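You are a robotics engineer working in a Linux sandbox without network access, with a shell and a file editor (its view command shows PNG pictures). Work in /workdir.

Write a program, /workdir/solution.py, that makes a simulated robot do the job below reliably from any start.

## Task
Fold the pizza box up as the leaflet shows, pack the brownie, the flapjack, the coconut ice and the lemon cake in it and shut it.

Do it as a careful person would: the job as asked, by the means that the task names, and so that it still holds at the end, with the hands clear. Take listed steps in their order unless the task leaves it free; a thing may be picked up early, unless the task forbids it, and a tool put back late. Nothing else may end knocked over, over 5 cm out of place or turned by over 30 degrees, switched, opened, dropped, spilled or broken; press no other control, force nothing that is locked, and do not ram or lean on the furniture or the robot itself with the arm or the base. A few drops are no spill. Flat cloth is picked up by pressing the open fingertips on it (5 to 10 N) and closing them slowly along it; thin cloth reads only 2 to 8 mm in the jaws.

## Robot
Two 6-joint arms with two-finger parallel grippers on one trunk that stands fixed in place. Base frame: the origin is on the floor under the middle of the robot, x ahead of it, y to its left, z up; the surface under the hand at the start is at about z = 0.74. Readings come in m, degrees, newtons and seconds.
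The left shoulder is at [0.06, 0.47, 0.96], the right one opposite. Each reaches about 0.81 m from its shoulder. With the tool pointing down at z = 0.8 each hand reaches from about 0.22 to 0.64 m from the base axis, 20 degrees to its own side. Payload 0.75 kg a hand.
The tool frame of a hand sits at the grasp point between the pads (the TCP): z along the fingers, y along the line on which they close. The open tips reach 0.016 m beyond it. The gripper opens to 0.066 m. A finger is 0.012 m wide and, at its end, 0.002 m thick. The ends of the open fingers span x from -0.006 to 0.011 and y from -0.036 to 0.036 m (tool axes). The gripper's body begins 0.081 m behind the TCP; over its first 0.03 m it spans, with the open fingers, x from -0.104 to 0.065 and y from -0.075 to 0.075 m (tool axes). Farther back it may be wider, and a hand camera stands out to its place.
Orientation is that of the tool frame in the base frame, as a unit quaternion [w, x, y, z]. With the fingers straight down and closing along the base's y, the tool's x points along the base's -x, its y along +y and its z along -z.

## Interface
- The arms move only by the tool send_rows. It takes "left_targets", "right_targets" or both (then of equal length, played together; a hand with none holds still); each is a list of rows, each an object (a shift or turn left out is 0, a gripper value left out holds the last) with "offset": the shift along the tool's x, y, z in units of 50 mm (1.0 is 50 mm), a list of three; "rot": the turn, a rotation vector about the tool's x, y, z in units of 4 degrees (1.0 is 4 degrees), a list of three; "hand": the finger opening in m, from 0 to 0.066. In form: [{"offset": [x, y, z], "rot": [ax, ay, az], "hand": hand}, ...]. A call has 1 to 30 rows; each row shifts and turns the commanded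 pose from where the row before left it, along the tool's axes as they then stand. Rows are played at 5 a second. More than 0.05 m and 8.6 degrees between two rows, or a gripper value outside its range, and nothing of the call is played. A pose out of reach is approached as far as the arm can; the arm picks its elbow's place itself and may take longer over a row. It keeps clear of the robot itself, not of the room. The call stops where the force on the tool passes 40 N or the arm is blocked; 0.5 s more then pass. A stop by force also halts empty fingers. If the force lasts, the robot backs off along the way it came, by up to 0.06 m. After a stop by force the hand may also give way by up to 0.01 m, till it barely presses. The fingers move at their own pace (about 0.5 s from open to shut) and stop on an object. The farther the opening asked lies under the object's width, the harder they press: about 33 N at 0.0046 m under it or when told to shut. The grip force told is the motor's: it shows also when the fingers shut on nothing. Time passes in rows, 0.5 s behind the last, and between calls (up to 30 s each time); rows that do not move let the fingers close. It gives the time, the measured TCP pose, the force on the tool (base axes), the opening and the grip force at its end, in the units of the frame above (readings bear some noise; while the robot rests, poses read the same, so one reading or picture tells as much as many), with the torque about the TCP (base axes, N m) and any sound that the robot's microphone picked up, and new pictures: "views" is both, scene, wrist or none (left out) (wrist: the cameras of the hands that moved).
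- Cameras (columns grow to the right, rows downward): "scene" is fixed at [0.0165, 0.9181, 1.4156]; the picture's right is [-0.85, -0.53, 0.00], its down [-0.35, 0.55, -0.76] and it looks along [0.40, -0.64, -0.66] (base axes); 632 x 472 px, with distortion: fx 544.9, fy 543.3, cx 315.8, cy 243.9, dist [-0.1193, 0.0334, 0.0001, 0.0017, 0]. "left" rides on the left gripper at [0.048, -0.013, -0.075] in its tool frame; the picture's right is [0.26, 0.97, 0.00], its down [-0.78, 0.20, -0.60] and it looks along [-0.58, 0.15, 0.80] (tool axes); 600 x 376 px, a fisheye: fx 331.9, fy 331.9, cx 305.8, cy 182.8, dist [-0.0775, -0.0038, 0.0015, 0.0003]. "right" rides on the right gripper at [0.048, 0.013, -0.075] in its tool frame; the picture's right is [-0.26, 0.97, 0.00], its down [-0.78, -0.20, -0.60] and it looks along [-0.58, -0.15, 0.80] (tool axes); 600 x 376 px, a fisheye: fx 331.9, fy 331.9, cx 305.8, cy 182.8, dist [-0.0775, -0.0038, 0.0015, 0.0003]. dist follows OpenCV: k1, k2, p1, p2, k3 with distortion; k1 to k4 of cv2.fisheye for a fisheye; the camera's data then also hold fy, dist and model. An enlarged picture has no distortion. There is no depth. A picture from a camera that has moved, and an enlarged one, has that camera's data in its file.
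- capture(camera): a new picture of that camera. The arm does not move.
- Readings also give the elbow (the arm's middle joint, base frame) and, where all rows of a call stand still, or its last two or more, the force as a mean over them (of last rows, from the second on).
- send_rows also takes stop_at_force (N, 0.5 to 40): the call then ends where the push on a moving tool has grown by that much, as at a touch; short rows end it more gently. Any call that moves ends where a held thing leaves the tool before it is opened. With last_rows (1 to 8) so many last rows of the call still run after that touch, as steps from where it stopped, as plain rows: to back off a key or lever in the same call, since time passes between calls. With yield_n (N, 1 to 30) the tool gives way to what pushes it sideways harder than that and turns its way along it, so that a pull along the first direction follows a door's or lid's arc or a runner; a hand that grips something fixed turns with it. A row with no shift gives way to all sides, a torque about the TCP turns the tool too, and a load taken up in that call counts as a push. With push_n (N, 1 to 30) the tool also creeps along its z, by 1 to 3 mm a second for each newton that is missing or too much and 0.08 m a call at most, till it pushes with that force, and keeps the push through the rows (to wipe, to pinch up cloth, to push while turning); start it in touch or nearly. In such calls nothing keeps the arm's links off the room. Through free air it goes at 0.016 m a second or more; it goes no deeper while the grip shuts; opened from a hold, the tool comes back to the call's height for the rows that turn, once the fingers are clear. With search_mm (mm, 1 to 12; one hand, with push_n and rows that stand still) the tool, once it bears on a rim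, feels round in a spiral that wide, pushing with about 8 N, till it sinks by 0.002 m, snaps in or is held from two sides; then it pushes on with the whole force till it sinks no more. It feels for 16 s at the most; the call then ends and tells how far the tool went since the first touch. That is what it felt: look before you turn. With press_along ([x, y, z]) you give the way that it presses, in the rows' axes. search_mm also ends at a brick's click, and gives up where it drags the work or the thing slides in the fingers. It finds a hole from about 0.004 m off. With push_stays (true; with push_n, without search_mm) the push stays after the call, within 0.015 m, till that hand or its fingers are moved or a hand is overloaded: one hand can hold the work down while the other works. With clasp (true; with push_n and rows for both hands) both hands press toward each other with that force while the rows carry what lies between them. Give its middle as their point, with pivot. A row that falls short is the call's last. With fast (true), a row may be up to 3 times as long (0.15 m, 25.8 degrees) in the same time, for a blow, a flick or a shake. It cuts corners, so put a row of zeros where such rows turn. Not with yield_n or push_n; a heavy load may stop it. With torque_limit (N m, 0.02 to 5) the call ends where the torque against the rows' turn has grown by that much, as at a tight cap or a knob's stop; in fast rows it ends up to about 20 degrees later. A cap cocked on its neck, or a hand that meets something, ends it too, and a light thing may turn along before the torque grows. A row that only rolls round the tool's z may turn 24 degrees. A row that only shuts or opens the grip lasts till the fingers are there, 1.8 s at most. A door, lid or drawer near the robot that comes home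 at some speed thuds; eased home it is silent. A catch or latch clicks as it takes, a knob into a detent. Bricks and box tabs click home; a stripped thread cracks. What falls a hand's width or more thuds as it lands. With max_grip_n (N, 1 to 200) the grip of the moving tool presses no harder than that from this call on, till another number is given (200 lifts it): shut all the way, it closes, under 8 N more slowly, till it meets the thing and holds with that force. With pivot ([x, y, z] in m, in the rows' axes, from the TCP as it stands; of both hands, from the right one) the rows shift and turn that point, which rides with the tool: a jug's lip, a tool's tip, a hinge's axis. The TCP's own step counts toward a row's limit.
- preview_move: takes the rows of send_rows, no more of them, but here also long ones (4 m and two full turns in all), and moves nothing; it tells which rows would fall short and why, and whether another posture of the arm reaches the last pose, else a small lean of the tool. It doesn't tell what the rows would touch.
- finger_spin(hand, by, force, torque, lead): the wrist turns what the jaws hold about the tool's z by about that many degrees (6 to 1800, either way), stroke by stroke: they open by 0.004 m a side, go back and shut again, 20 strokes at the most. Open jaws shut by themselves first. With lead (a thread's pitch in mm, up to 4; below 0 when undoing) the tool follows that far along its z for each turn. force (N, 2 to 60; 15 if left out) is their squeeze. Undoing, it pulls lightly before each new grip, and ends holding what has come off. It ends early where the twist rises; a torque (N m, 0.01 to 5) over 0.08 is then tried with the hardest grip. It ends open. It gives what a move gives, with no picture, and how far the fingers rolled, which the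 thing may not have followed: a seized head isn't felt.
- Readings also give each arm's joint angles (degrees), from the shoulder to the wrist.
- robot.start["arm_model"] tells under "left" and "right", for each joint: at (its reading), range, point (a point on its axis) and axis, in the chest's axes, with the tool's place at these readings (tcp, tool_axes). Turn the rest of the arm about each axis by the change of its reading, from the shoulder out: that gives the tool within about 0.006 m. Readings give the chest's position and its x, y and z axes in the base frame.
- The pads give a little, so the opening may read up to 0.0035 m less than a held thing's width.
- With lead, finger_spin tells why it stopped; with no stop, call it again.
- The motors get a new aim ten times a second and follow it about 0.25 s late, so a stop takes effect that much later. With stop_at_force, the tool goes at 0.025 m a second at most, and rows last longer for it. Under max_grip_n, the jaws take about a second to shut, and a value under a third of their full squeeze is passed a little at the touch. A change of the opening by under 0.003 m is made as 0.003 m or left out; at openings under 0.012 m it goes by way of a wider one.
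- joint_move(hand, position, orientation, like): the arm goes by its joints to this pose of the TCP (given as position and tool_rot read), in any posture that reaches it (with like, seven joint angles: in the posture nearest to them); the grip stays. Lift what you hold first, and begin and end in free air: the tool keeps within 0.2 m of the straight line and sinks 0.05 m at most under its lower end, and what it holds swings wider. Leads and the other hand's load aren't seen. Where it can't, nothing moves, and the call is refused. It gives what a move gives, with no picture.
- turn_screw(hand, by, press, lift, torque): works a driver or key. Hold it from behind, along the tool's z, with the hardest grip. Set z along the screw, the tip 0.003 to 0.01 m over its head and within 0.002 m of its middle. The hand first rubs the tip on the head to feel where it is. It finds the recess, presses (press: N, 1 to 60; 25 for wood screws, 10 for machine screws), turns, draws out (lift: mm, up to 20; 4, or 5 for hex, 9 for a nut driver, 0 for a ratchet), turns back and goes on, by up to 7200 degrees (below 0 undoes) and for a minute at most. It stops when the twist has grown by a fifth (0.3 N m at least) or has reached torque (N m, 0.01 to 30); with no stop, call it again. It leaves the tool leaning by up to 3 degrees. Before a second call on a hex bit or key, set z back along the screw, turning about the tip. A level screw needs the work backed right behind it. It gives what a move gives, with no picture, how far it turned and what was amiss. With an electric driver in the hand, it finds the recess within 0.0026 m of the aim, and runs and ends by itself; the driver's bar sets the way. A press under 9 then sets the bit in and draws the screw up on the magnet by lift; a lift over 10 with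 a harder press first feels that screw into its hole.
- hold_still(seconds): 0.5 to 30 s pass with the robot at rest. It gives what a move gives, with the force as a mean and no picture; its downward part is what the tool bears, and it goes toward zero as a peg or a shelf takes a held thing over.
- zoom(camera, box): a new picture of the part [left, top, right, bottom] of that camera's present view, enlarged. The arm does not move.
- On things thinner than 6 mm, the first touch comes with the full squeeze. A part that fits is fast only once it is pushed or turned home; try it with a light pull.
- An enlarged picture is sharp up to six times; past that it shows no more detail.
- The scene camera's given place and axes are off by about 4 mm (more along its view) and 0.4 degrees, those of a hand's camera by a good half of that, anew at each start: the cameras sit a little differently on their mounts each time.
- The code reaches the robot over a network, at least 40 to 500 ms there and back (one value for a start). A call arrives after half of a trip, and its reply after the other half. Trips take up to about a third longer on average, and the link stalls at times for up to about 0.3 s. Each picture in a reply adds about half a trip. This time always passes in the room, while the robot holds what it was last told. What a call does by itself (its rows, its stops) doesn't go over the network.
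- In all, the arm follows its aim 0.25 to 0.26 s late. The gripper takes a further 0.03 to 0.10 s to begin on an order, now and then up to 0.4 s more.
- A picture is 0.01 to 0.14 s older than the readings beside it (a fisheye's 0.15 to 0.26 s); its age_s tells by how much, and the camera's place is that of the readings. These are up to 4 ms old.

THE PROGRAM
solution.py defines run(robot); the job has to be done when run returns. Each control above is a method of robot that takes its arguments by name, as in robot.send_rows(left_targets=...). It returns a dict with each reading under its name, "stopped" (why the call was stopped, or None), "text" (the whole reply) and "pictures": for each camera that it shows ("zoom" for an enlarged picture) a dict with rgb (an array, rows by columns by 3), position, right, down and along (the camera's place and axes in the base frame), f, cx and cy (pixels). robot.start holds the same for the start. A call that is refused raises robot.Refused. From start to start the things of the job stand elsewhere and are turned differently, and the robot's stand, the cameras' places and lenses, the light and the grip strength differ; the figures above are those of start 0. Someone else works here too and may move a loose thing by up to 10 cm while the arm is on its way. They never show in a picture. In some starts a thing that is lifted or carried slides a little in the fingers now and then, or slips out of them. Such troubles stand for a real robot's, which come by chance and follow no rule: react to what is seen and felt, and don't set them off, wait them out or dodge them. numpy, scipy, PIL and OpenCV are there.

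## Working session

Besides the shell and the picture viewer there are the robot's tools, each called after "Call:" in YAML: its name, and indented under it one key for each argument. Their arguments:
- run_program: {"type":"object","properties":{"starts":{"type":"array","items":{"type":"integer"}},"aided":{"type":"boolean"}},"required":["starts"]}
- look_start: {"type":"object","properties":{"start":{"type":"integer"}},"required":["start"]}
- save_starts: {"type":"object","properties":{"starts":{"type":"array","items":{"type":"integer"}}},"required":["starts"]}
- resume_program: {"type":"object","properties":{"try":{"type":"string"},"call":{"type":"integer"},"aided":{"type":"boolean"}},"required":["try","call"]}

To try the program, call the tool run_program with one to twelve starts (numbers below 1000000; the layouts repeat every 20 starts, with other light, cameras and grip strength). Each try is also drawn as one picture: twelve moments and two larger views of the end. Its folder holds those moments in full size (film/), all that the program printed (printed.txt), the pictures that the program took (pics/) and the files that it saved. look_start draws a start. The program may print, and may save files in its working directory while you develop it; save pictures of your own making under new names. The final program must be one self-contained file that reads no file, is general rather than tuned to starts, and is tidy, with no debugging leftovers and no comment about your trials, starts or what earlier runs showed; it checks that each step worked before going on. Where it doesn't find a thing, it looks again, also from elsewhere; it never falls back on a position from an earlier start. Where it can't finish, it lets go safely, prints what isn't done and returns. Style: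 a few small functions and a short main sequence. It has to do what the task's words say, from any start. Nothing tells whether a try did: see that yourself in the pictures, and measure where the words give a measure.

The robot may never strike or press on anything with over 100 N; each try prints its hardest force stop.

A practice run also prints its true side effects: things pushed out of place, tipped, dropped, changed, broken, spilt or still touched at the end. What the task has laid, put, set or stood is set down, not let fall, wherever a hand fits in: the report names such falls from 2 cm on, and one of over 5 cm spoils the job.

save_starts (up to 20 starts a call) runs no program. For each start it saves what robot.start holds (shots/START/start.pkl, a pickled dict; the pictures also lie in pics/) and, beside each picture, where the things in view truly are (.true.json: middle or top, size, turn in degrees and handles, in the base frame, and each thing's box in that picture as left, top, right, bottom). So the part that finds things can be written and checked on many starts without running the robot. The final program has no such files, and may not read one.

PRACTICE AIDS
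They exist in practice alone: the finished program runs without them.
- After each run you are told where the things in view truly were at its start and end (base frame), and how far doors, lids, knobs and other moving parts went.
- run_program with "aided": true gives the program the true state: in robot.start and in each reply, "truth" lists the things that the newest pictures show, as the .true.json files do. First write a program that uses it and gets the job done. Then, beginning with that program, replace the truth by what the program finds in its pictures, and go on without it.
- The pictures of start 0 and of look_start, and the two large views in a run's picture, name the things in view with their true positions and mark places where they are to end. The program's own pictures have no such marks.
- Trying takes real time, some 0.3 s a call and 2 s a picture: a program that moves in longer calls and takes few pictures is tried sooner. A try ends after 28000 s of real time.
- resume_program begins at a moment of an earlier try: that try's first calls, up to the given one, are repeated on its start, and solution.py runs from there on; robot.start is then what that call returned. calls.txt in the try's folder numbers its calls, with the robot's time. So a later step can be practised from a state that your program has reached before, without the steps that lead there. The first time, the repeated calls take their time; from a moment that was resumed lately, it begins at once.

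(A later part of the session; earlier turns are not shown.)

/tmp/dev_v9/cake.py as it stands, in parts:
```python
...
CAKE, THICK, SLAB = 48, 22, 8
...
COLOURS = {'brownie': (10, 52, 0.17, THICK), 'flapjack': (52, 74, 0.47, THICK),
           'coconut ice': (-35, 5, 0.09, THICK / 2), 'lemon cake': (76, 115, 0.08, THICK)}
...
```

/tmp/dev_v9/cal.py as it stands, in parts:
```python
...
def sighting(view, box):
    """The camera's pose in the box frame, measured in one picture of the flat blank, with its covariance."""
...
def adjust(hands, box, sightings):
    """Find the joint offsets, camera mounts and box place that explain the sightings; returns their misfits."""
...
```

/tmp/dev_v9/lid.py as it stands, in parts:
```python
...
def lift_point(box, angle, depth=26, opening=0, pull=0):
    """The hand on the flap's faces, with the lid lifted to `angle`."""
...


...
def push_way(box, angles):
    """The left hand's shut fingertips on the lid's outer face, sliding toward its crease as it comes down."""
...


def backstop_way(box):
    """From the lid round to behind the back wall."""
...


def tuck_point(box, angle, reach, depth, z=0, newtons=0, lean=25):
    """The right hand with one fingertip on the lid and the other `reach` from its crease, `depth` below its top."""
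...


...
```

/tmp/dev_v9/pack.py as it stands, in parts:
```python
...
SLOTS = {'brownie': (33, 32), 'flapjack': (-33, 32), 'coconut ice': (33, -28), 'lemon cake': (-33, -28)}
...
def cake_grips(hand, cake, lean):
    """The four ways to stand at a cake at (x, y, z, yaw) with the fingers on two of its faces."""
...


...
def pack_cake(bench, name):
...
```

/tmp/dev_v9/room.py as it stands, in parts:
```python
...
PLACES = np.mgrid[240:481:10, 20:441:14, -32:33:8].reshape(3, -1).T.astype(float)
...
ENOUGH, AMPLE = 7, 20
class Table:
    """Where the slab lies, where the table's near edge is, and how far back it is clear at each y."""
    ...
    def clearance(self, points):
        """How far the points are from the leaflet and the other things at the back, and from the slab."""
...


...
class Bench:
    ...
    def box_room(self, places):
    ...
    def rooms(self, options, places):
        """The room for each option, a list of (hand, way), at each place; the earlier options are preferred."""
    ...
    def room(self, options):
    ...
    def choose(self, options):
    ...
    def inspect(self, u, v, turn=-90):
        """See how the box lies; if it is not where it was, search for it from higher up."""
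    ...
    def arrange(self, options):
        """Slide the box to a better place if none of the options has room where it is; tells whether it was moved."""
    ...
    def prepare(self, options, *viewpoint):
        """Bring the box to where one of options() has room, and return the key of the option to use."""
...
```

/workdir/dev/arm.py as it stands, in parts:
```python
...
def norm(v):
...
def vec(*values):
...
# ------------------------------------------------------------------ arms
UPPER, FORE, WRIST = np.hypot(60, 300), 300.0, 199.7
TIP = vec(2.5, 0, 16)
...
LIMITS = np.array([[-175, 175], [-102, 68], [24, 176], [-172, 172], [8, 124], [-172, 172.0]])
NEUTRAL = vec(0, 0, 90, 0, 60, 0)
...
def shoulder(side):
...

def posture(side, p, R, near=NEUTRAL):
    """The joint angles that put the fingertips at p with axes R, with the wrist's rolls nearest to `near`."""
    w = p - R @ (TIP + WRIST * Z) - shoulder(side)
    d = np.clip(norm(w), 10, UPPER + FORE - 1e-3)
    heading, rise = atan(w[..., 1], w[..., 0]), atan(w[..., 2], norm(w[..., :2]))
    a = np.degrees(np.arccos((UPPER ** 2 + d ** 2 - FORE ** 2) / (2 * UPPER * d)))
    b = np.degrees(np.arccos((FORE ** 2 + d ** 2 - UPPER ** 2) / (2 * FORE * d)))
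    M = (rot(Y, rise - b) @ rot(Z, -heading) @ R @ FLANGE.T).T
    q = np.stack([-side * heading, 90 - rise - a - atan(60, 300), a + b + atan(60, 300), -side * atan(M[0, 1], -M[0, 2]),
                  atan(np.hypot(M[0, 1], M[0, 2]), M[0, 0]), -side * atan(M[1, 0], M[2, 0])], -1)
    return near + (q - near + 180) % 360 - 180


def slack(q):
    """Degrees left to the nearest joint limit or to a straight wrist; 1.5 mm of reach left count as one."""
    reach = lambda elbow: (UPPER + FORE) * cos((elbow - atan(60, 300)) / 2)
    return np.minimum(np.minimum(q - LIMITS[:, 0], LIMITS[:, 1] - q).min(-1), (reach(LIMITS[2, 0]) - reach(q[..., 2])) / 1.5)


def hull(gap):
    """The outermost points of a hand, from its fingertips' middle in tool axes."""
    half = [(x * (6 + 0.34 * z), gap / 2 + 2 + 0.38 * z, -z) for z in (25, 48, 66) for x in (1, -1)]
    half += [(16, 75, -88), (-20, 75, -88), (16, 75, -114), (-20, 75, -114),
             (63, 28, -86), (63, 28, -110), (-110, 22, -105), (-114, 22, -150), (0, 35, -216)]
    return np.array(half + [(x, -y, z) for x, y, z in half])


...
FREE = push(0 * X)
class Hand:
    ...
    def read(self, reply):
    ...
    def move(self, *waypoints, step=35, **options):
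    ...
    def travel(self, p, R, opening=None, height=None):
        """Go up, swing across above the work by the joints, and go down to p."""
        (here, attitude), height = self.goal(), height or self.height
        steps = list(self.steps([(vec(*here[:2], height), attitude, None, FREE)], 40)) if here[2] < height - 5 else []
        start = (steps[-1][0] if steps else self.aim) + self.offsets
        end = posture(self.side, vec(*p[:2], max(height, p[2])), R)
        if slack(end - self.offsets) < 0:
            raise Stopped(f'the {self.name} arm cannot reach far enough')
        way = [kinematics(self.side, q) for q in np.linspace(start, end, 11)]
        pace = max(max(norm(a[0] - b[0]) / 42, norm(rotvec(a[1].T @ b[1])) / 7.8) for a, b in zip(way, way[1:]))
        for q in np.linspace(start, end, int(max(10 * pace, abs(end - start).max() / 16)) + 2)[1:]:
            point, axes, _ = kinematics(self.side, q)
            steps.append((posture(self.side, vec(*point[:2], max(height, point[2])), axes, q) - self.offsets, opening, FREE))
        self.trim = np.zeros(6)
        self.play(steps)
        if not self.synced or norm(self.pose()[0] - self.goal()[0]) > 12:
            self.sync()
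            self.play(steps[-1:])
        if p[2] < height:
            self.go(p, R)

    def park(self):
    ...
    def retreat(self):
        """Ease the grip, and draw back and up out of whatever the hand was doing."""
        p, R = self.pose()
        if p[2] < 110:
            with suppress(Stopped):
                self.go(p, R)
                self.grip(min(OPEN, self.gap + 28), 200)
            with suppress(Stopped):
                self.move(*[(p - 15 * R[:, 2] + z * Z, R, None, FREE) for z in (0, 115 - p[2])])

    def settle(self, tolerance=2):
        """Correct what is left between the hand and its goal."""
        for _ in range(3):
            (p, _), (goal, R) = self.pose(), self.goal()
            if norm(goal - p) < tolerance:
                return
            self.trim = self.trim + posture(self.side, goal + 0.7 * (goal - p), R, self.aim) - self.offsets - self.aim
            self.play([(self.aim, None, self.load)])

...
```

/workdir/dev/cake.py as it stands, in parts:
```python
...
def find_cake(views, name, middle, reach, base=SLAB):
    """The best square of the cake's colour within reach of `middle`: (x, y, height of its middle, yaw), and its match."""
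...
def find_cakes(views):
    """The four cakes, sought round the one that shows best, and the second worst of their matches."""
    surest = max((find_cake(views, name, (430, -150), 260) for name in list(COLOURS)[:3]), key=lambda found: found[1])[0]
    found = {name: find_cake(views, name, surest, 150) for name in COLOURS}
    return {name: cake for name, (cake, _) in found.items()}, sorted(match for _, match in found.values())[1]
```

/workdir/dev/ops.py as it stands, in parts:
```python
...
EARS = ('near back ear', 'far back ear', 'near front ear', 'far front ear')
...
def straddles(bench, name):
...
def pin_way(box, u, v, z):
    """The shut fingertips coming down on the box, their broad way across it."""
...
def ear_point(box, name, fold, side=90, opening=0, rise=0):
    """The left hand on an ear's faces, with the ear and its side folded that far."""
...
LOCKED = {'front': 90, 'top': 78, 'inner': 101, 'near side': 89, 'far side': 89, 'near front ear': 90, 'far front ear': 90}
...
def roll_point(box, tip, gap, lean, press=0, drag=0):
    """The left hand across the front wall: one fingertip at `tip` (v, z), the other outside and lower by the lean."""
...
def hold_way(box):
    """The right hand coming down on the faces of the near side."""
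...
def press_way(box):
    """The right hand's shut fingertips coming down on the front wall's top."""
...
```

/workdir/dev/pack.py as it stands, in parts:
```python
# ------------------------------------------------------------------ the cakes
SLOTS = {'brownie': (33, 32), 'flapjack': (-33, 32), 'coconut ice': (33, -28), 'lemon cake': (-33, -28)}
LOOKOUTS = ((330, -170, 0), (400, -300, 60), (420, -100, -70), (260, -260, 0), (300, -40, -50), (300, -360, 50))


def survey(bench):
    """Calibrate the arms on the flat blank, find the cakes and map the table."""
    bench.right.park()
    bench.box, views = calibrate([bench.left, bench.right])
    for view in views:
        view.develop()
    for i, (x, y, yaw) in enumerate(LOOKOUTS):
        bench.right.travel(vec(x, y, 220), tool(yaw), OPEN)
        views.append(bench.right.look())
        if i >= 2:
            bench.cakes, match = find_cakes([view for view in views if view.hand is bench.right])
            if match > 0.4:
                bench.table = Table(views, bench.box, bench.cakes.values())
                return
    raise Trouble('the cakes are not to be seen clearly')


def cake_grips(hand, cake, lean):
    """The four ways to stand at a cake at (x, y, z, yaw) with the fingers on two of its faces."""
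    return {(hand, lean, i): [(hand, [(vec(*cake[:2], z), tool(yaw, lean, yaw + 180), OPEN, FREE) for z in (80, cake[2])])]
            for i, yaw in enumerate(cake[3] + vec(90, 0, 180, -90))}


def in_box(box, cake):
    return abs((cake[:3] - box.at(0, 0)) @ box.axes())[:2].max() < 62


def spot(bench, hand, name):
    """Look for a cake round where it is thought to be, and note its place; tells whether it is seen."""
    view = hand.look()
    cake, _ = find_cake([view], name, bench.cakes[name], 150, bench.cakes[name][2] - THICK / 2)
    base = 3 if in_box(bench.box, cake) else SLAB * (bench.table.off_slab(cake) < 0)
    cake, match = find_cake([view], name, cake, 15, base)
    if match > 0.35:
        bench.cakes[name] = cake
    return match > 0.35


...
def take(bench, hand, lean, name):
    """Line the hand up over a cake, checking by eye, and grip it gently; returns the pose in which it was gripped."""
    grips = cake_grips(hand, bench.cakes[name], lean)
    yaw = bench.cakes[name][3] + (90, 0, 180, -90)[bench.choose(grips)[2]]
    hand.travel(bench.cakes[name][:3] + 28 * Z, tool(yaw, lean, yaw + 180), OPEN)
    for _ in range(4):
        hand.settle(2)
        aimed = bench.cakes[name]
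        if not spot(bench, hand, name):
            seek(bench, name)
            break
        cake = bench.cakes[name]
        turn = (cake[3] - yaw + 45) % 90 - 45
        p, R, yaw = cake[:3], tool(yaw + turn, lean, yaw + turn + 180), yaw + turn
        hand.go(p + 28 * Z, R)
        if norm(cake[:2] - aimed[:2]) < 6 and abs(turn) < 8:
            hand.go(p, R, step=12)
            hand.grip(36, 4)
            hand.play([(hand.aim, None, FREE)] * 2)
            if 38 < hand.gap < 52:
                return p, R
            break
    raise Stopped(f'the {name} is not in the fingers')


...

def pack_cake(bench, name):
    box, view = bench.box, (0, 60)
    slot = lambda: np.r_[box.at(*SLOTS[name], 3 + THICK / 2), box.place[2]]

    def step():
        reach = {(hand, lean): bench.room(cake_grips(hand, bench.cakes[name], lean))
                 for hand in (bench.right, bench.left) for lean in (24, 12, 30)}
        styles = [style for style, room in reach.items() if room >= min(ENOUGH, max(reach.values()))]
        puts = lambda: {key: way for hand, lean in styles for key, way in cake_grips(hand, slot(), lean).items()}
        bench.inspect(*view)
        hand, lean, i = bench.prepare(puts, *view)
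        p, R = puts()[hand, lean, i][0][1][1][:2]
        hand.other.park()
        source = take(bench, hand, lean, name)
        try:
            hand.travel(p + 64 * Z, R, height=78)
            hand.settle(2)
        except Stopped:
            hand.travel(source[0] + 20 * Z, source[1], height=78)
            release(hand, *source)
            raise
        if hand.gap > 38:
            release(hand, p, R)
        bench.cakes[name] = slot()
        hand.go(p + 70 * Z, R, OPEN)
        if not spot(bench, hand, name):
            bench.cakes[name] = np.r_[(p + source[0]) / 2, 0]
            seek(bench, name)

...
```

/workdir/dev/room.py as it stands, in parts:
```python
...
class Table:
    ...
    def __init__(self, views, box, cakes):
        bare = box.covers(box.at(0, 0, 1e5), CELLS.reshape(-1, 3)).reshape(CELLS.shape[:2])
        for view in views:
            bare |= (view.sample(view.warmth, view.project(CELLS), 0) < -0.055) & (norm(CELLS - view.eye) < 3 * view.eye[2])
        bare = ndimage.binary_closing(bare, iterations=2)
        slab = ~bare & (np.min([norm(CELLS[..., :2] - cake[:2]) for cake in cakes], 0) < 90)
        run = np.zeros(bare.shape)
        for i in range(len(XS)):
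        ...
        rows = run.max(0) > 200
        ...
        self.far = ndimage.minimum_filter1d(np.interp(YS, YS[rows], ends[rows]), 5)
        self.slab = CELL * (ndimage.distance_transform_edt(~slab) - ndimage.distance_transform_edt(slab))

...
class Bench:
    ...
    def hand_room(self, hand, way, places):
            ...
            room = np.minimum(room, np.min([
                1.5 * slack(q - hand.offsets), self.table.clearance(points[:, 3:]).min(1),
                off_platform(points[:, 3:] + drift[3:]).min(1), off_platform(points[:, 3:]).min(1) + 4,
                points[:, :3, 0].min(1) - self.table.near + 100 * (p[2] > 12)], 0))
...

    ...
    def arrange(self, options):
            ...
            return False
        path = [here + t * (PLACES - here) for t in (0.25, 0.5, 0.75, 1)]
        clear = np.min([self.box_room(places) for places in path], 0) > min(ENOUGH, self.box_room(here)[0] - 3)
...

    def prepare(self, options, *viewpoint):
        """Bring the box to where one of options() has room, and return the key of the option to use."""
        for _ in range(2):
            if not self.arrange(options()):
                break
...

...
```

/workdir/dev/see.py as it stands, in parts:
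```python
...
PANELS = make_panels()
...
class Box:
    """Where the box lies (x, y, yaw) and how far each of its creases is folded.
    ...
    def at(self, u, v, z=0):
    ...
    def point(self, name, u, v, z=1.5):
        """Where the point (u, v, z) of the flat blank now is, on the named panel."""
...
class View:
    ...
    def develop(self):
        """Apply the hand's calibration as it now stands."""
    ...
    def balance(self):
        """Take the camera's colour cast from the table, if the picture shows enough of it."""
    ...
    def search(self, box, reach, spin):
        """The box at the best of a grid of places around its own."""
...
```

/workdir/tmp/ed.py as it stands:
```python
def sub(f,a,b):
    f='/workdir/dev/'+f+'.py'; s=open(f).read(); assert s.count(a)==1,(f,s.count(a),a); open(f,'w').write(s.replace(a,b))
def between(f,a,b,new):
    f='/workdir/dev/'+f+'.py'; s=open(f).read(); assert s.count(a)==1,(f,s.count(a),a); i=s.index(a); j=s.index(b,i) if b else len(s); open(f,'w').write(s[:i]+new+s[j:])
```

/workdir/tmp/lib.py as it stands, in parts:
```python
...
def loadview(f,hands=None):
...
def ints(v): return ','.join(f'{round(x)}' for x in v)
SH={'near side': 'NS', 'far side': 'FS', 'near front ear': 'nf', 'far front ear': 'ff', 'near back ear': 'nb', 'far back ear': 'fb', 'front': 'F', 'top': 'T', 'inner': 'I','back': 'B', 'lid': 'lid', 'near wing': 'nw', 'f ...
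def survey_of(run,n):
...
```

View /workdir/tmp/a.png

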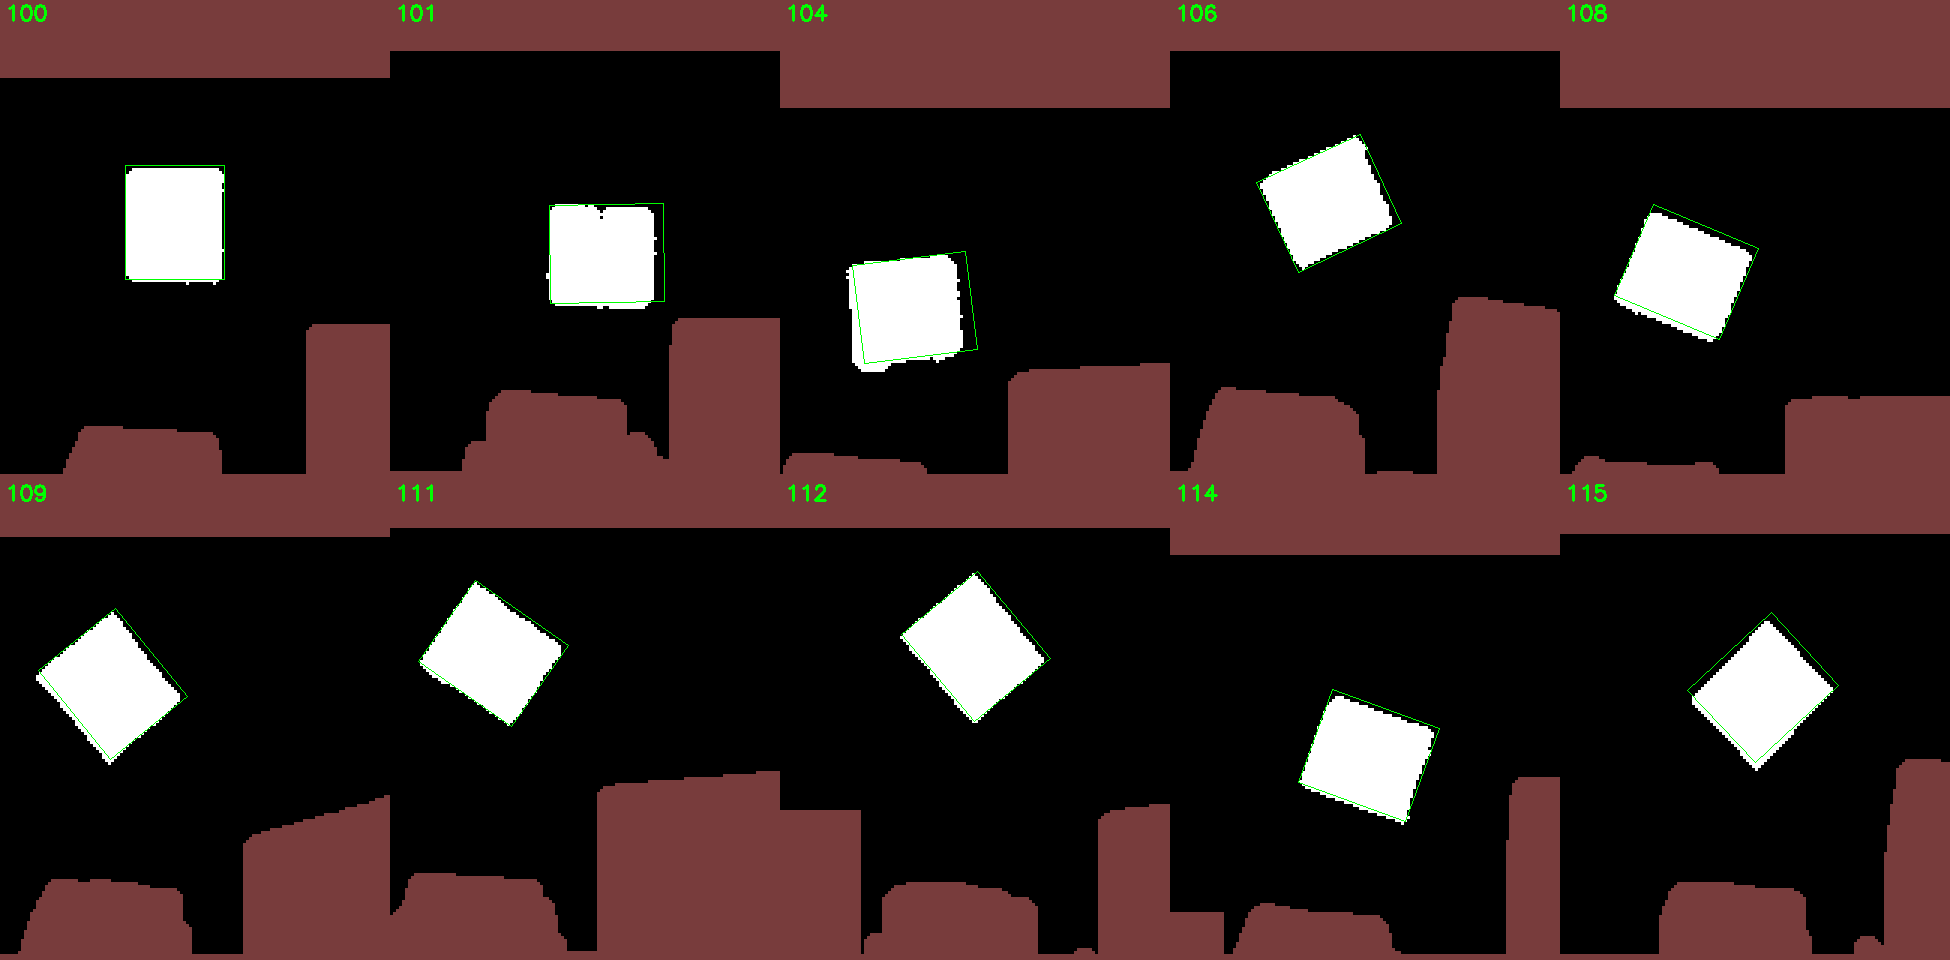

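```bash
cd /workdir/tmp; cat > e.py <<'E'
from ed import *
between('cake',"    coloured = (low < hue)","def find_cake(","""    coloured = (low < hue) & (hue < high) & (chroma > least_chroma) & (view.rgb[..., 0] > least_red)
    darkest = view.picture['rgb'].min(2)
    return np.where(coloured & (darkest < 248), 1.0, -1.0 * (view.rgb[..., 1] > 90) * (darkest < 215))


""")
E
python3 e.py;  python3 k1.py S 0 '069_*'; python3 k1.py S 185 '069_*'; python3 k1.py S 200 '069_*'; python3 k1.py C 185 '069_*'| cut -c1-260
```

```text
069_start100 k1.00  | 0.65 4,0,-2 | 0.70 3,0,2 | 0.82 4,2,0 | 0.65 5,0,-3
069_start101 k1.00  | 0.50 4,-8,-3 | 0.63 2,-7,-5 | 0.80 3,-6,-1 | 0.65 3,-5,-4
069_start104 k1.00  | 0.60 -2,-9,-1 | 0.50 -1,-12,-2 | 0.77 0,-8,-1 | 0.38 9,-11,14
069_start106 k1.00  | 0.59 -2,-2,-3 | 0.76 -2,-2,1 | 0.80 -2,1,-1 | 0.64 -2,-1,-1
069_start108 k1.00  | 0.64 6,-2,-1 | 0.70 7,-3,1 | 0.84 6,0,1 | 0.46 12,-1,5
069_start109 k1.00  | 0.69 5,-1,0 | 0.63 6,-3,2 | 0.84 8,-1,-1 | 0.54 9,0,-1
069_start111 k1.00  | 0.66 0,1,-1 | 0.75 0,0,1 | 0.74 3,-1,1 | 0.70 3,-2,-1
069_start112 k1.00  | 0.69 5,-3,0 | 0.75 6,-3,1 | 0.84 4,-1,-1 | 0.37 5,-3,-1
069_start114 k1.00  | 0.47 4,1,2 | 0.67 3,1,4 | 0.72 4,1,1 | 0.66 5,-1,-1
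069_start115 k1.00  | 0.67 11,2,-1 | 0.73 13,1,1 | 0.76 12,1,1 | 0.52 13,2,2
069_start118 k1.00  | 0.51 3,-1,0 | 0.56 1,0,-2 | 0.36 2,3,2 | 0.40 -4,4,-1
069_start100 k1.06  | 0.65 4,0,-2 | 0.70 3,0,2 | 0.79 4,2,0 | 0.59 5,-2,-6
069_start101 k1.13  | 0.39 4,-8,-3 | 0.55 2,-7,-5 | 0.73 3,-6,-1 | 0.32 11,-7,8
069_start104 k1.34  | 0.63 -2,-11,-4 | 0.50 -3,-12,-11 | 0.75 0,-8,-1 | 0.35 7,-9,-43
069_start106 k1.31  | 0.59 -2,-2,-3 | 0.50 -2,-2,1 | 0.44 -2,1,-1 | 0.42 6,-3,2
069_start108 k1.21  | 0.65 6,-2,-1 | 0.65 7,-3,1 | 0.77 6,0,1 | 0.43 12,1,-19
069_start109 k1.18  | 0.68 5,-1,0 | 0.60 6,-3,2 | 0.78 8,-1,-1 | 0.32 9,0,-1
069_start111 k1.34  | 0.67 0,1,-1 | 0.55 0,0,1 | 0.17 -1,1,1 | 0.45 3,-8,-19
069_start112 k1.16  | 0.69 5,-3,0 | 0.71 6,-3,1 | 0.79 6,-1,-1 | 0.33 7,1,-4
069_start114 k1.09  | 0.46 4,1,5 | 0.65 3,1,4 | 0.52 2,1,-2 | 0.31 9,-1,-1
069_start115 k1.21  | 0.69 11,0,-1 | 0.66 13,1,1 | 0.64 12,1,4 | 0.21 15,-4,-1
069_start118 k1.03  | 0.51 3,-1,0 | 0.53 1,0,-2 | 0.24 2,3,2 | 0.34 -4,4,-1
069_start100 k1.14  | 0.65 4,0,4 | 0.66 3,0,2 | 0.65 4,2,0 | 0.24 5,0,3
069_start101 k1.22  | 0.39 4,-8,-3 | 0.39 2,-7,1 | 0.53 3,-6,-1 | 0.10 11,-11,-4
069_start104 k1.45  | 0.62 -2,-11,-4 | 0.45 -3,-12,-11 | 0.55 0,-8,-1 | 0.16 7,-9,-40
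069_start106 k1.42  | 0.55 -2,-2,-3 | 0.05 -2,-2,-2 | 0.24 -2,1,-4 | 0.35 6,-3,-1
069_start108 k1.31  | 0.65 6,-2,-1 | 0.52 5,-1,4 | 0.59 6,0,1 | 0.20 10,3,-31
069_start109 k1.27  | 0.67 5,-1,0 | 0.49 6,-3,2 | 0.68 8,-1,-1 | 0.06 9,2,-1
069_start111 k1.45  | 0.64 0,1,-1 | 0.08 0,0,4 | 0.01 -1,1,1 | 0.42 7,-14,-1
069_start112 k1.26  | 0.67 5,-3,0 | 0.57 6,-3,1 | 0.76 6,-1,-1 | 0.16 9,3,2
069_start114 k1.18  | 0.48 4,1,5 | 0.56 3,1,4 | 0.28 0,3,-2 | 0.21 -5,-7,-4
069_start115 k1.31  | 0.68 11,0,-1 | 0.51 11,1,4 | 0.48 12,1,1 | 0.02 17,-6,-4
069_start118 k1.12  | 0.51 3,-1,0 | 0.30 -1,0,-2 | 0.11 0,3,2 | 0.24 -10,8,-1
069_start100 k1.06  | b8 0.61 4,1,2 | b3 0.58 2,2,2 | f8 0.80 2,3,0 | f3 0.74 1,1,2 | c8 0.80 3,1,0 | c3 0.78 1,2,-2 | l8 0.51 3,1,2 | l3 0.56 2,7,4
069_start101 k1.13  | b8 0.45 1,-8,-2 | b8 0.41 -2,-7,-1 | b8 0.60 1,-5,-1 | b3 0.62 3,-5,-0 | f8 0.46 0,0,-4 | f8 0.78 1,-5,-2 | f8 0.78 1,-5,-0 | f3 0.67 1,-3,-2 | c8 0.74 0,-6,-1 | c8 0.78 1,-7,-1 | c3 0.79 2,-4,-0 | l8 0.63 -2,7,-1 | l8 0.81 0,-4,-1 | l8 0
069_start104 k1.34  | b8 0.63 -5,-10,-4 | b3 0.64 1,-6,-0 | f8 0.78 -5,-8,1 | f3 0.80 1,-5,-0 | c8 0.78 -3,-10,-1 | c3 0.79 -1,-6,-0 | l8 0.59 -5,-10,-1 | l8 0.54 -3,-13,-1
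069_start106 k1.31  | b8 0.67 -2,1,1 | b3 0.62 0,0,0 | f8 0.73 -1,-1,0 | f3 0.50 -1,1,-2 | c8 0.77 -1,1,0 | c3 0.75 -1,0,-2 | l8 0.74 -3,4,-3 | l3 0.29 0,0,-2
069_start108 k1.21  | b8 0.57 6,-2,0 | b3 0.61 7,-1,2 | f8 0.75 5,-1,1 | f3 0.75 6,-2,2 | c8 0.80 7,-1,-0 | c3 0.76 6,-1,-2 | l8 0.74 6,1,2 | l3 0.75 6,4,2
069_start109 k1.18 
069_start111 k1.34  | b8 0.66 1,0,0 | b3 0.61 0,-1,0 | f8 0.71 1,-1,2 | f3 0.71 0,-1,0 | c8 0.64 2,-1,-0 | c3 0.76 -1,0,0 | l8 0.74 1,0,0 | l3 0.73 0,-1,0
069_start112 k1.16  | f8 0.77 1,0,0 | f8 0.77 2,0,0 | f3 0.66 3,0,1
069_start114 k1.09  | b8 0.37 7,10,-1 | b8 0.31 8,4,16 | b8 0.22 10,-5,-16 | b8 0.26 -3,-4,-6 | b8 0.52 5,1,2 | b8 0.52 3,3,2 | b3 0.44 3,1,2 | b3 0.20 0,-1,10 | b3 0.51 3,1,2 | f8 0.78 3,1,1 | f3 0.71 2,0,2 | c8 0.78 3,2,-0 | c3 0.80 3,1,2 | l8 0.80 3,0,0 | l
069_start115 k1.21  | b8 0.66 10,3,0 | b8 0.66 11,2,0 | b8 0.66 10,3,0 | b8 0.67 11,3,0 | b8 0.66 11,2,0
069_start118 k1.03 
```

```bash
cd /workdir/tmp; cat > e.py <<'E'
from ed import *
sub('cake','and the second worst of their matches."""','and how well they match on average."""')
sub('cake',"sorted(match for _, match in found.values())[1]","np.mean([match for _, match in found.values()])")
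sub('pack',"if match > 0.4:","if match > 0.55 - 0.06 * i:")
sub('pack',"""    if match > 0.35:
        bench.cakes[name] = cake
    return match > 0.35""","""    if match > 0.25:
        bench.cakes[name] = cake
    return match > 0.25""")
E
python3 e.py; cat > k3.py <<'E'
# replay of the calibration with other exposure
exec(open('/workdir/tmp/lib.py').read())
from multiprocessing import Pool
def one(a):
    d,target=a
    raw=[loadview(f) for f in sorted(glob.glob(d+'/view*.pkl'))[:16]]
    hands=[raw[0][0].hand,raw[-1][0].hand]
    for h in hands: h.offsets,h.mount_error,h.gains=np.zeros(6),np.zeros(6),np.ones(3)
    S=[];box=None;K={}
    for v,t,dd in raw:
        v.hand=hands[dd['name']=='right']; p=v.picture['rgb']; w=(p[...,0]-1.0*p[...,2])/(p.sum(2)+60)
        k=K.setdefault(dd['name'],target/np.median(p[(w<-.04)&(p[...,1]>70)][:,1]) if target else 1)
        v.picture={**v.picture,'rgb':np.clip(p*k,0,255).astype('u1')}; v.develop(); v.balance()
        if box is None: box=v.search(Box((350,200,0)),200,45); continue
        best = max((sighting(v, seen) for seen in (box, v.search(box, 50, 9))), key=lambda s: s[-1])
        S += [best] * int(best[-1] > 40); m=adjust(hands,box,S)
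    return f'{d[-12:]} n{np.sum(m<6)} sup {ints(np.percentile([s[-1] for s in S],(0,50)))} e{box.place-t.place} {hands[0].gains.round(2).tolist()} {hands[0].offsets} {hands[1].offsets}'
D=[d for p in sys.argv[2:] for d in sorted(glob.glob(f'/workdir/runs/{p}'))]
for s in Pool(2).imap(one,[(d,float(sys.argv[1])) for d in D]): print(s,flush=True)
E
time python3 k3.py 0 '069_*10[0-6]' ; python3 k3.py 215 '069_*10[0146]';  python3 k3.py 90 '069_*10[0146]'
```

```text
069_start100 n15 sup 73,144 e[0.7 1.3 0.5] [1.03, 0.99, 0.98] [-0.  -0.  -0.2 -0.7  0.6  2.1] [-0.2 -0.  -0.3  1.4 -1.1 -0.2]
069_start101 n15 sup 86,139 e[ 7.  -5.1 -1. ] [1.02, 1.0, 0.98] [ 1.9 -0.4  0.4 -2.4 -3.5 -4.5] [-0.6  0.3 -0.6 -0.4  1.6  1.4]
069_start103 n15 sup 64,143 e[ 1.9  1.3 -0.1] [0.96, 0.99, 1.05] [ 0.4 -0.1  0.1 -1.6 -0.5  0.7] [ 1.5  0.4 -0.3 -3.1 -2.1  0.2]
069_start104 n15 sup 91,144 e[ 5.8 -7.9 -1.8] [1.02, 1.0, 0.98] [ 2.9  0.2 -0.4 -4.7 -3.2  1.3] [-1.   0.5 -0.5 -0.1  2.3 -1.4]
069_start106 n14 sup 68,125 e[-0.4 -2.2 -0.2] [0.98, 1.01, 1.01] [ 0.4 -0.2 -0.  -0.3 -0.4  0.9] [-1.  -0.5  0.2  2.9  0.5  1.2]
069_start100 n14 sup 53,94 e[-0.5  1.4  0.5] [1.02, 0.98, 1.0] [ 0.1  0.  -0.1 -0.7  0.6  2.2] [-0.2 -0.1 -0.2  1.6 -1.  -0.2]
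069_start101 n15 sup 44,119 e[ 5.6 -4.9 -1. ] [1.02, 1.0, 0.98] [ 1.9 -0.5  0.6 -2.5 -3.6 -4.4] [-0.5  0.5 -0.8 -0.3  1.8  1.4]
069_start104 n14 sup 92,134 e[ 3.6 -7.3 -1.8] [1.03, 0.99, 0.98] [ 3.   0.1 -0.2 -4.7 -3.2  1.4] [-0.8  0.6 -0.4 -0.1  2.3 -1.2]
069_start106 n14 sup 58,120 e[-1.1 -2.  -0.1] [0.98, 1.01, 1.01] [ 0.4 -0.1 -0.  -0.3 -0.4  1. ] [-0.9 -0.3  0.   2.9  0.6  1.1]
069_start100 n15 sup 70,143 e[0.5 1.4 0.5] [1.03, 0.99, 0.98] [-0.  -0.1 -0.2 -0.7  0.6  2.1] [-0.2 -0.1 -0.3  1.5 -1.1 -0.2]
069_start101 n15 sup 87,141 e[ 6.8 -5.3 -1. ] [1.02, 1.0, 0.98] [ 1.9 -0.4  0.4 -2.4 -3.5 -4.5] [-0.6  0.3 -0.6 -0.4  1.6  1.4]
069_start104 n15 sup 93,146 e[ 5.6 -7.7 -1.8] [1.03, 1.0, 0.98] [ 2.9  0.2 -0.4 -4.7 -3.2  1.3] [-1.   0.5 -0.5 -0.1  2.3 -1.4]
069_start106 n14 sup 67,126 e[-0.5 -2.2 -0.2] [0.98, 1.01, 1.01] [ 0.4 -0.2 -0.  -0.3 -0.4  0.9] [-1.  -0.5  0.3  2.9  0.5  1.3]
real	0m20.831s
user	0m33.795s
sys	0m1.183s
```

```bash
cd /workdir/tmp; cat plan.py; cat p2.py; ls ../runs/*/ck_raise_lid.pkl; ls ../runs/*/ck_survey.pkl | wc -l
```

```text
from lib import *
def stages(b):
    box=b.box; F=box.folds; L,R=b.left,b.right
    yield 'FS',lambda:straddles(b,'far side')
    F['far side']=78
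    yield 'NS',lambda:straddles(b,'near side')
    F['near side']=78
    for name in EARS:
        su,sv=np.sign(PANELS[name][1]); ang=163 if sv>0 else 142
        yield SH[name],lambda:{0:[(R,pin_way(box,-62*su*(sv<0),-184,3)),(L,[ear_point(box,name,0,78,36)]+[ear_point(box,name,f) for f in np.linspace(0,ang,9)])]}
        F[name]=90
    yield 'I',lambda:straddles(b,'inner')
    F['inner']=80
    yield 'F',lambda:straddles(b,'front')
    F['front']=50
    yield 'lock',lambda:{0:[(R,press_way(box)+hold_way(box)),(L,[roll_point(box,*v) for v in (((-105, 90), 54, 6), ((-76, 65), 52, 18), ((-82, 19), 11, 0))])]}
    F.update({'front':90,'top':79,'inner':100,'near side':89,'far side':89})
    for n in ('far wing','near wing','flap'):
        yield SH[n],lambda:straddles(b,n)
        F[n]=84 if 'wing' in n else 55
    yield 'raise',lambda:{0:[(R, pin_way(box, -86.5, -50, 53)), (L, [lift_point(box, angle) for angle in (0, 30, 60, 85, 106)])]}
    F['back']=38
    yield 'shut',lambda:{0:[(L, push_way(box, (20, 60, 100, 130, 159)) + backstop_way(box)),(R, [tuck_point(box, 161, 212, 30, 60, 0, 18), tuck_point(box, 161, 198, 30, 0, 0, 16), tuck_point(box, 161, 165, 32), tuck_point(box, 180, 210, 20)])]}
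if __name__=='__main__':
  for n in map(int,sys.argv[1:]):
    b=loadbench(sorted(glob.glob(f'/workdir/runs/*_start{n}/ck_survey.pkl'))[-1]); b.stops=0
    out=f'#{n} '
    b.carry=lambda way,place: setattr(b.box,'place',place.copy())
    for name,o in stages(b):
        moved=b.arrange(o()); moved=b.arrange(o()) or moved
        best=np.minimum(b.rooms(o(),PLACES).max(0),b.box_room(PLACES)).max()
        out+=f' {name}'+(f'[{ints(b.box.place)}]' if moved else '')+f'{b.room(o()):.0f}'+(f'/{best:.0f}' if b.room(o())<5 else '')
    print(out,flush=True)
from lib import *
import time
def latest(k):
    F=[f for f in sorted(glob.glob('/workdir/runs/06[6-9]_start*/ck_survey.pkl')+glob.glob('/workdir/runs/07*_start*/ck_survey.pkl')) if int(f.split('start')[1].split('/')[0])%20==k]
    return F[-1] if F else None
if __name__=='__main__':
  for n in range(20):
    f=latest(n)
    if not f: continue
    b=loadbench(f); b.stops=0; box=b.box; box.place=vec(350,184,0)
    box.folds.update(LOCKED); box.folds.update({'back':38,'flap':52,'near wing':87,'far wing':87,'near back ear':97,'far back ear':97})
    src=' '.join(name[:2]+':'+'/'.join(f'{max(b.room(cake_grips(h,c,l)) for l in (24,12,30)):.0f}' for h in (b.left,b.right)) for name,c in b.cakes.items())
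    P=PLACES[PLACES[:,1]<240]; br=b.box_room(P); hr=b.rooms(b.handles(),P).max(0); ok=(br>0)&(hr>0); P=P[ok]; br=br[ok]
    out=''
    for s in SLOTS.values():
        slot=np.r_[box.at(*s,14),box.place[2]]
        r=np.minimum(br,np.max([b.rooms(cake_grips(b.right,slot,l),P).max(0) for l in (24,30)],0)); out+=f' {s}:{r.max():.0f}[{ints(P[r.argmax()])}]'
    print(n,src,out,flush=True)
../runs/066_start14/ck_raise_lid.pkl
../runs/066_start4/ck_raise_lid.pkl
../runs/066_start6/ck_raise_lid.pkl
../runs/067_start10/ck_raise_lid.pkl
../runs/068_start10/ck_raise_lid.pkl
../runs/068_start17/ck_raise_lid.pkl
../runs/068_start19/ck_raise_lid.pkl
../runs/069_start100/ck_raise_lid.pkl
../runs/069_start101/ck_raise_lid.pkl
../runs/069_start104/ck_raise_lid.pkl
../runs/069_start106/ck_raise_lid.pkl
../runs/069_start108/ck_raise_lid.pkl
../runs/069_start109/ck_raise_lid.pkl
../runs/069_start111/ck_raise_lid.pkl
../runs/069_start112/ck_raise_lid.pkl
../runs/069_start114/ck_raise_lid.pkl
../runs/069_start115/ck_raise_lid.pkl
75
```

```bash
cd /workdir/tmp; cat > e.py <<'E'
from ed import *
sub('arm',"UPPER, FORE, WRIST = np.hypot(60, 300), 300.0, 199.7","UPPER, FORE, WRIST, REACH = np.hypot(60, 300), 300.0, 199.7, 600.0")
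sub('arm','''def posture(side, p, R, near=NEUTRAL):''','''def wrist(side, p, R):
    """The wrist's place, from the shoulder."""
    return p - R @ (TIP + WRIST * Z) - shoulder(side)


def posture(side, p, R, near=NEUTRAL):''')
sub('arm',"    w = p - R @ (TIP + WRIST * Z) - shoulder(side)\n    d =","    w = wrist(side, p, R)\n    d =")
between('arm',"def slack(q):","def hull","""def slack(q):
    \"\"\"Degrees left to the nearest joint limit or to a straight wrist.\"\"\"
    return np.minimum(q - LIMITS[:, 0], LIMITS[:, 1] - q).min(-1)


def above(side, p, R, height):
    \"\"\"The point over p at `height` or more, drawn toward the shoulder as far as the arm's reach requires.\"\"\"
    p = vec(*p[:2], max(height, p[2]))
    x, y, z = wrist(side, p, R)
    return p - vec(x, y, 0) * max(0, 1 - np.sqrt(REACH ** 2 - z ** 2) / np.hypot(x, y))


""")
sub('arm',"""        steps = list(self.steps([(vec(*here[:2], height), attitude, None, FREE)], 40)) if here[2] < height - 5 else []
""","""        rises = [(above(self.side, here, attitude, z), attitude, None, FREE) for z in (min(110, height), height) if here[2] < z - 5]
        steps = list(self.steps(rises, 40))
""")
sub('arm',"end = posture(self.side, vec(*p[:2], max(height, p[2])), R)","end = posture(self.side, above(self.side, p, R, height), R)")
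sub('arm',"posture(self.side, vec(*point[:2], max(height, point[2])), axes, q)","posture(self.side, above(self.side, point, axes, height), axes, q)")
sub('arm',"self.move(*[(p - 15 * R[:, 2] + z * Z, R, None, FREE) for z in (0, 115 - p[2])])","self.move(*[(above(self.side, p - 15 * R[:, 2], R, z), R, None, FREE) for z in (0, 125)])")
sub('room',"""                1.5 * slack(q - hand.offsets), self.table.clearance(points[:, 3:]).min(1),
""","""                1.5 * slack(q - hand.offsets), REACH + 3 - norm(wrist(hand.side, points[:, 0], turns @ R)),
                self.table.clearance(points[:, 3:]).min(1),
""")
sub('room',"ndimage.distance_transform_edt(slab))","ndimage.distance_transform_edt(slab)) - 8")
sub('room',"for t in (0.25, 0.5, 0.75, 1)]","for t in np.arange(1, 7) / 6]")
sub('room',"""        for _ in range(2):
            if not self.arrange""","""        for _ in range(3):
            if not self.arrange""")
sub('pack',"return {(hand, lean, i): [","return {(lean, i): [")
sub('pack',"bench.choose(grips)[2]]","bench.choose(grips)[1]]")
between('pack',"        reach = {(hand, lean)","        hand.other.park()","""        reach = lambda hand, lean: min(ENOUGH, bench.room(cake_grips(hand, bench.cakes[name], lean)))
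        hand = bench.right if reach(bench.right, LEANS[-1]) > min(0, reach(bench.left, LEANS[-1])) else bench.left
        leans = [lean for lean in LEANS if reach(hand, lean) >= max(reach(hand, other) for other in LEANS)]
        puts = lambda: {key: way for lean in leans for key, way in cake_grips(hand, slot(), lean).items()}
        bench.inspect(*view)
        lean, i = bench.prepare(puts, *view)
        p, R = puts()[lean, i][0][1][1][:2]
""")
sub('pack',"LOOKOUTS = ((330","LEANS = (24, 12, 30)\nLOOKOUTS = ((330")
E
python3 e.py; cat > plan.py <<'E'
from lib import *
from multiprocessing import Pool
import time
def stages(b):
    box=b.box; F=box.folds; L,R=b.left,b.right
    for n in sorted(('far side','near side'),key=lambda name: min(ENOUGH,b.room(straddles(b,name))),reverse=True):
        yield SH[n],lambda:straddles(b,n)
        F[n]=78
    for name in EARS:
        su,sv=np.sign(PANELS[name][1]); ang=163 if sv>0 else 142
        yield SH[name],lambda:{0:[(R,pin_way(box,-62*su*(sv<0),-184,3)),(L,[ear_point(box,name,0,78,36)]+[ear_point(box,name,f) for f in np.linspace(0,ang,9)])]}
        F[name]=90
    yield 'I',lambda:straddles(b,'inner')
    F['inner']=80
    yield 'F',lambda:straddles(b,'front')
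    F['front']=50
    yield 'lock',lambda:{0:[(R,press_way(box)+hold_way(box)),(L,[roll_point(box,*v) for v in (((-105, 90), 54, 6), ((-43, 65), 42, 21), ((-72, 19), 11, 0))])]}
    F.update(LOCKED)
    for n in ('far wing','near wing','flap'):
        yield SH[n],lambda:straddles(b,n)
        F[n]=84 if 'wing' in n else 55
    yield 'raise',lambda:{0:[(R, pin_way(box, -86.5, -50, 53)), (L, [lift_point(box, angle) for angle in (0, 30, 60, 85, 106)])]}
    F['back']=38
    for name in SLOTS:
        slot = lambda: np.r_[box.at(*SLOTS[name], 3 + THICK / 2), box.place[2]]
        reach = lambda hand, lean: min(ENOUGH, b.room(cake_grips(hand, b.cakes[name], lean)))
        hand = R if reach(R, LEANS[-1]) > min(0, reach(L, LEANS[-1])) else L
        leans = [lean for lean in LEANS if reach(hand, lean) >= max(reach(hand, other) for other in LEANS)]
        yield name[:2]+hand.name[0].upper()*(hand is L)+(f'({reach(hand,leans[0]):.0f})' if reach(hand,leans[0])<7 else ''),lambda: {key: way for lean in leans for key, way in cake_grips(hand, slot(), lean).items()}
    yield 'shut',lambda:{0:[(L, push_way(box, (20, 60, 100, 130, 159)) + backstop_way(box)),(R, [tuck_point(box, 161, 212, 30, 60, 0, 18), tuck_point(box, 161, 198, 30, 0, 0, 16), tuck_point(box, 161, 165, 32), tuck_point(box, 180, 210, 20)])]}
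def latest(k):
    F=[f for f in sorted(glob.glob('/workdir/runs/06[3-9]_start*/ck_survey.pkl')+glob.glob('/workdir/runs/07*_start*/ck_survey.pkl')) if int(f.split('start')[1].split('/')[0])%20==k]
    return F[-1] if F else None
def one(n):
    f=latest(n)
    if not f: return f'#{n} none'
    b,V=survey_of(f.split('/')[3][:3],f.split('start')[1].split('/')[0]); b.stops=0; b.table=Table(V,b.box,b.cakes.values())
    out=f'#{n} '
    b.carry=lambda way,place: setattr(b.box,'place',place.copy())
    for name,o in stages(b):
        s=''
        for _ in range(3):
            if not b.arrange(o()): break
            s+=f'[{ints(b.box.place)}]'
        r=min(b.room(o()),b.box_room(b.box.place[None])[0])
        best=np.minimum(b.rooms(o(),PLACES).max(0),b.box_room(PLACES)).max() if r<3 else 0
        if s or r<5: out+=f' {name}{s}{b.room(o()):.0f}'+(f',{r:.0f}/{best:.0f}' if r<3 else '')
    return out
if __name__=='__main__':
    for s in Pool(2).imap(one,list(map(int,sys.argv[1:])) or range(20)): print(s,flush=True)
E
time python3 plan.py
```

```text
#0  nf5 lock[340,174,32]18 fw[400,118,0]20 raise[360,174,0]20 br[300,48,8]9
#1  NS[400,244,0]20 nf[370,272,-16]20 ff[330,230,0]20 lock[340,174,24]16 nw[380,160,-8]20 br(4)[280,90,-8]17 fl[300,48,-24]18
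#2  FS9,0/20 NS[400,188,0]20 lock[340,174,32]17 fw[390,146,0]20 br[270,62,0]10 fl[320,62,16]16
#3  nb[370,216,-8]20 lock[360,174,16]10 nw[410,160,-8]20 br[330,90,0]-33,-33/-9 fl[350,76,16]6 co[340,90,0]10
#4  ff[370,174,0]20 lock[360,174,16]10 nw[380,146,-8]20 br[340,20,0]14
#5  NS[400,202,8]20 nf[350,230,0]16 lock[340,174,32]18 fw[390,146,0]20 br[290,76,0][300,62,8]0,0/9
#6  NS[400,174,0]20 I[350,174,-8]20 lock[330,160,32]18 fw[400,132,0]20 raise[370,188,0]20 br[280,48,-8]17 fl[320,48,8]20
#7  NS[390,202,8]18 nf[340,188,0]16 lock[320,160,32]17 fw[380,132,8]20 nw[380,132,-8]20 br[300,34,-8]20
#8  nf[360,174,0]20 lock[360,174,16]10 nw[410,160,-8]20 br[340,20,0]13
#9  NS[400,160,8]20 I[350,188,0]20 lock[340,174,24]18 nw[400,160,-8]20 br[320,20,-8]20
#10  FS20 NS18 nb[370,202,-8]20 lock[340,174,32]18 fw[400,118,0]20 raise[350,174,0]20 br[290,34,-8]20
#11  NS[400,160,0]20 I[350,174,-8]20 lock[340,174,24]17 nw[410,146,-8]20 br[290,34,-8]20
#12  NS[400,244,0]20 nf[370,258,-8]16 lock[340,174,24]17 nw[400,160,-8]20 br[260,118,0]-28,-28/-11 fl-18,-18/1 le[300,118,8]19
#13  NS[400,160,0]20 I[350,188,0]20 lock[340,174,24]18 nw[420,90,-8]20 raise[370,160,0]20 br[310,20,0]20
#14  nb[370,160,-8]20 lock[330,160,32]18 fw[410,132,8]20 raise[350,174,0]20 br(3)[310,76,-8]20
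#15  NS[400,258,0]20 nf[350,286,-8]10 lock[340,174,24]17 nw[400,160,-8]20 br[260,118,0][270,90,-8][260,76,0]8 fl[290,104,8]1,1/2
#16  NS[390,132,16]18 nf[370,146,8]20 I[330,188,0]20 lock[330,160,32]17 fw[380,104,16]20 nw[420,34,8]20 raise[370,174,0]20 br[310,20,-8]20
#17  nb[370,160,-8]20 lock[340,174,32]18 fw[390,118,0]20 raise[370,188,0]20 br[290,34,-8]20
#18  lock[360,174,16]10 nw[410,160,-8]20 br[340,20,0]14
#19  NS[400,188,0]20 lock[330,160,32]16 fw[380,132,0]20 raise3 br[290,34,-8]20
real	3m7.642s
user	5m44.651s
sys	0m13.008s
```

```bash
cd /workdir/tmp; cat > e.py <<'E'
from ed import *
sub('pack',"return {(lean, i): [","return {(hand, lean, i): [")
sub('pack',"bench.choose(grips)[1]]","bench.choose(grips)[-1]]")
sub('pack',"SLOTS = {'brownie': (33, 32), 'flapjack': (-33, 32), 'coconut ice': (33, -28), 'lemon cake': (-33, -28)}\nLEANS = (24, 12, 30)\n","SLOTS = ((33, 31), (-33, 31), (33, -29), (-33, -29))\n")
sub('pack',"def in_box(box, cake):",'''def transfers(bench, cake, slot):
    """The ways to set a cake down in a slot, for the hands and leans that can also pick it up."""
    reach = {(hand, lean): bench.room(cake_grips(hand, cake, lean)) for hand in (bench.right, bench.left) for lean in (24, 12, 30)}
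    return {key: way for (hand, lean), room in reach.items() if room >= min(3, max(reach.values()))
            for key, way in cake_grips(hand, np.r_[bench.box.at(*slot, 3 + THICK / 2), bench.box.place[2]], lean).items()}


def in_box(box, cake):''')
between('pack',"def pack_cake(bench, name):","        hand.other.park()","""def pack_cake(bench, name, slot):
    box, viewpoint = bench.box, (0, 60)
    options = lambda: transfers(bench, bench.cakes[name], slot)

    def step():
        bench.inspect(*viewpoint)
        hand, lean, i = bench.prepare(options, *viewpoint)
        p, R = options()[hand, lean, i][0][1][1][:2]
""")
sub('pack',"        bench.cakes[name] = slot()\n","        bench.cakes[name] = np.r_[p, box.place[2]]\n")
sub('main',"""    for name in SLOTS:
        pack_cake(bench, name)""","""    \"\"\"The cakes nearest to the left arm go in first, at the back, where the right arm may not reach.\"\"\"
    for name, slot in zip(sorted(COLOURS, key=lambda name: norm(bench.cakes[name][:3] - shoulder(1))), SLOTS):
        pack_cake(bench, name, slot)""")
E
python3 e.py; python3 - <<'E'
s=open('/workdir/tmp/plan.py').read()
i=s.index("    for name in SLOTS:"); j=s.index("    yield 'shut'")
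s=s[:i]+"""    for name, slot in zip(sorted(COLOURS, key=lambda name: norm(b.cakes[name][:3] - shoulder(1))), SLOTS):
        yield 'c',lambda: transfers(b,b.cakes[name],slot)
"""+s[j:]
s=s.replace("        if s or r<5:","        if name=='c': k=b.choose(o()); name=f'{k[0].name[0]}{k[1]}.{k[2]}:'; s+=' '\n        if s or r<5:")
s=s.replace("        s=''\n","        s=''\n        if os.environ.get('P') and name not in ('raise','c','shut'): b.box.place=vec(390,150,-5); continue\n")
open('/workdir/tmp/plan.py','w').write(s)
E
time P=1 python3 plan.py
```

```text
#0  l24.0: 14 r24.0:[330,76,0] 20 r24.0: 20 r24.0: 20
#1  l24.0: 14 r24.0:[300,104,8] 15 r24.0: 20 r24.0: 19
#2  l24.0: 14 r24.0:[320,76,0] 20 r24.0: 20 r24.0: 20
#3  l24.0: 16 r30.0:[350,90,8] 14 r24.0: 15 r24.0: 20
#4  r24.0:[360,34,-8] 20 r24.0: 20 r24.0: 20 r24.0: 20
#5  l24.0: 14 r24.0:[330,76,16] 20 r24.1: 18 r24.0: 20
#6  l24.0: 14 l24.0: 14 r24.0:[340,104,-8] 20 r24.0: 20
#7  r24.0:[320,62,-8] 20 r24.0: 20 r24.0: 20 r24.0: 20
#8  r24.0:[360,20,0] 20 r24.0: 20 r24.0: 20 r24.0: 20
#9  r24.0:[310,62,-8] 20 r24.0: 20 r24.0: 20 r12.2: 15
#10  r24.0:[310,62,-8] 20 r24.0: 20 r24.0: 20 r12.0: 18
#11  r24.0:[310,62,-8] 20 r24.0: 20 r24.0: 20 r12.0: 18
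#12  l24.0: 14 l24.0: 14 l24.1: 14 r30.0: 9
#13  r24.0:[310,62,-8] 20 r24.0: 20 r24.0: 20 r12.0: 18
#14  r24.0:[330,48,-8] 20 r24.0: 20 r30.0: 20 r24.0: 20
#15  l24.0: 14 l24.0: 14 r24.0:[280,132,0] 20 r24.0:[320,146,0] 20
#16  raise[370,174,0]20 r24.0:[330,48,-8] 20 r24.0: 20 r24.0: 20 r24.0: 20
#17  r24.0:[310,62,-8] 20 r24.0: 19 r24.0: 20 r12.2: 14
#18  r24.0:[360,34,-8] 20 r24.0: 20 r24.0: 20 r24.0: 20
#19  r24.0:[300,62,-8] 20 r12.0: 9 r24.0: 20 r12.2: 15
real	0m53.457s
user	1m36.502s
sys	0m3.258s
```

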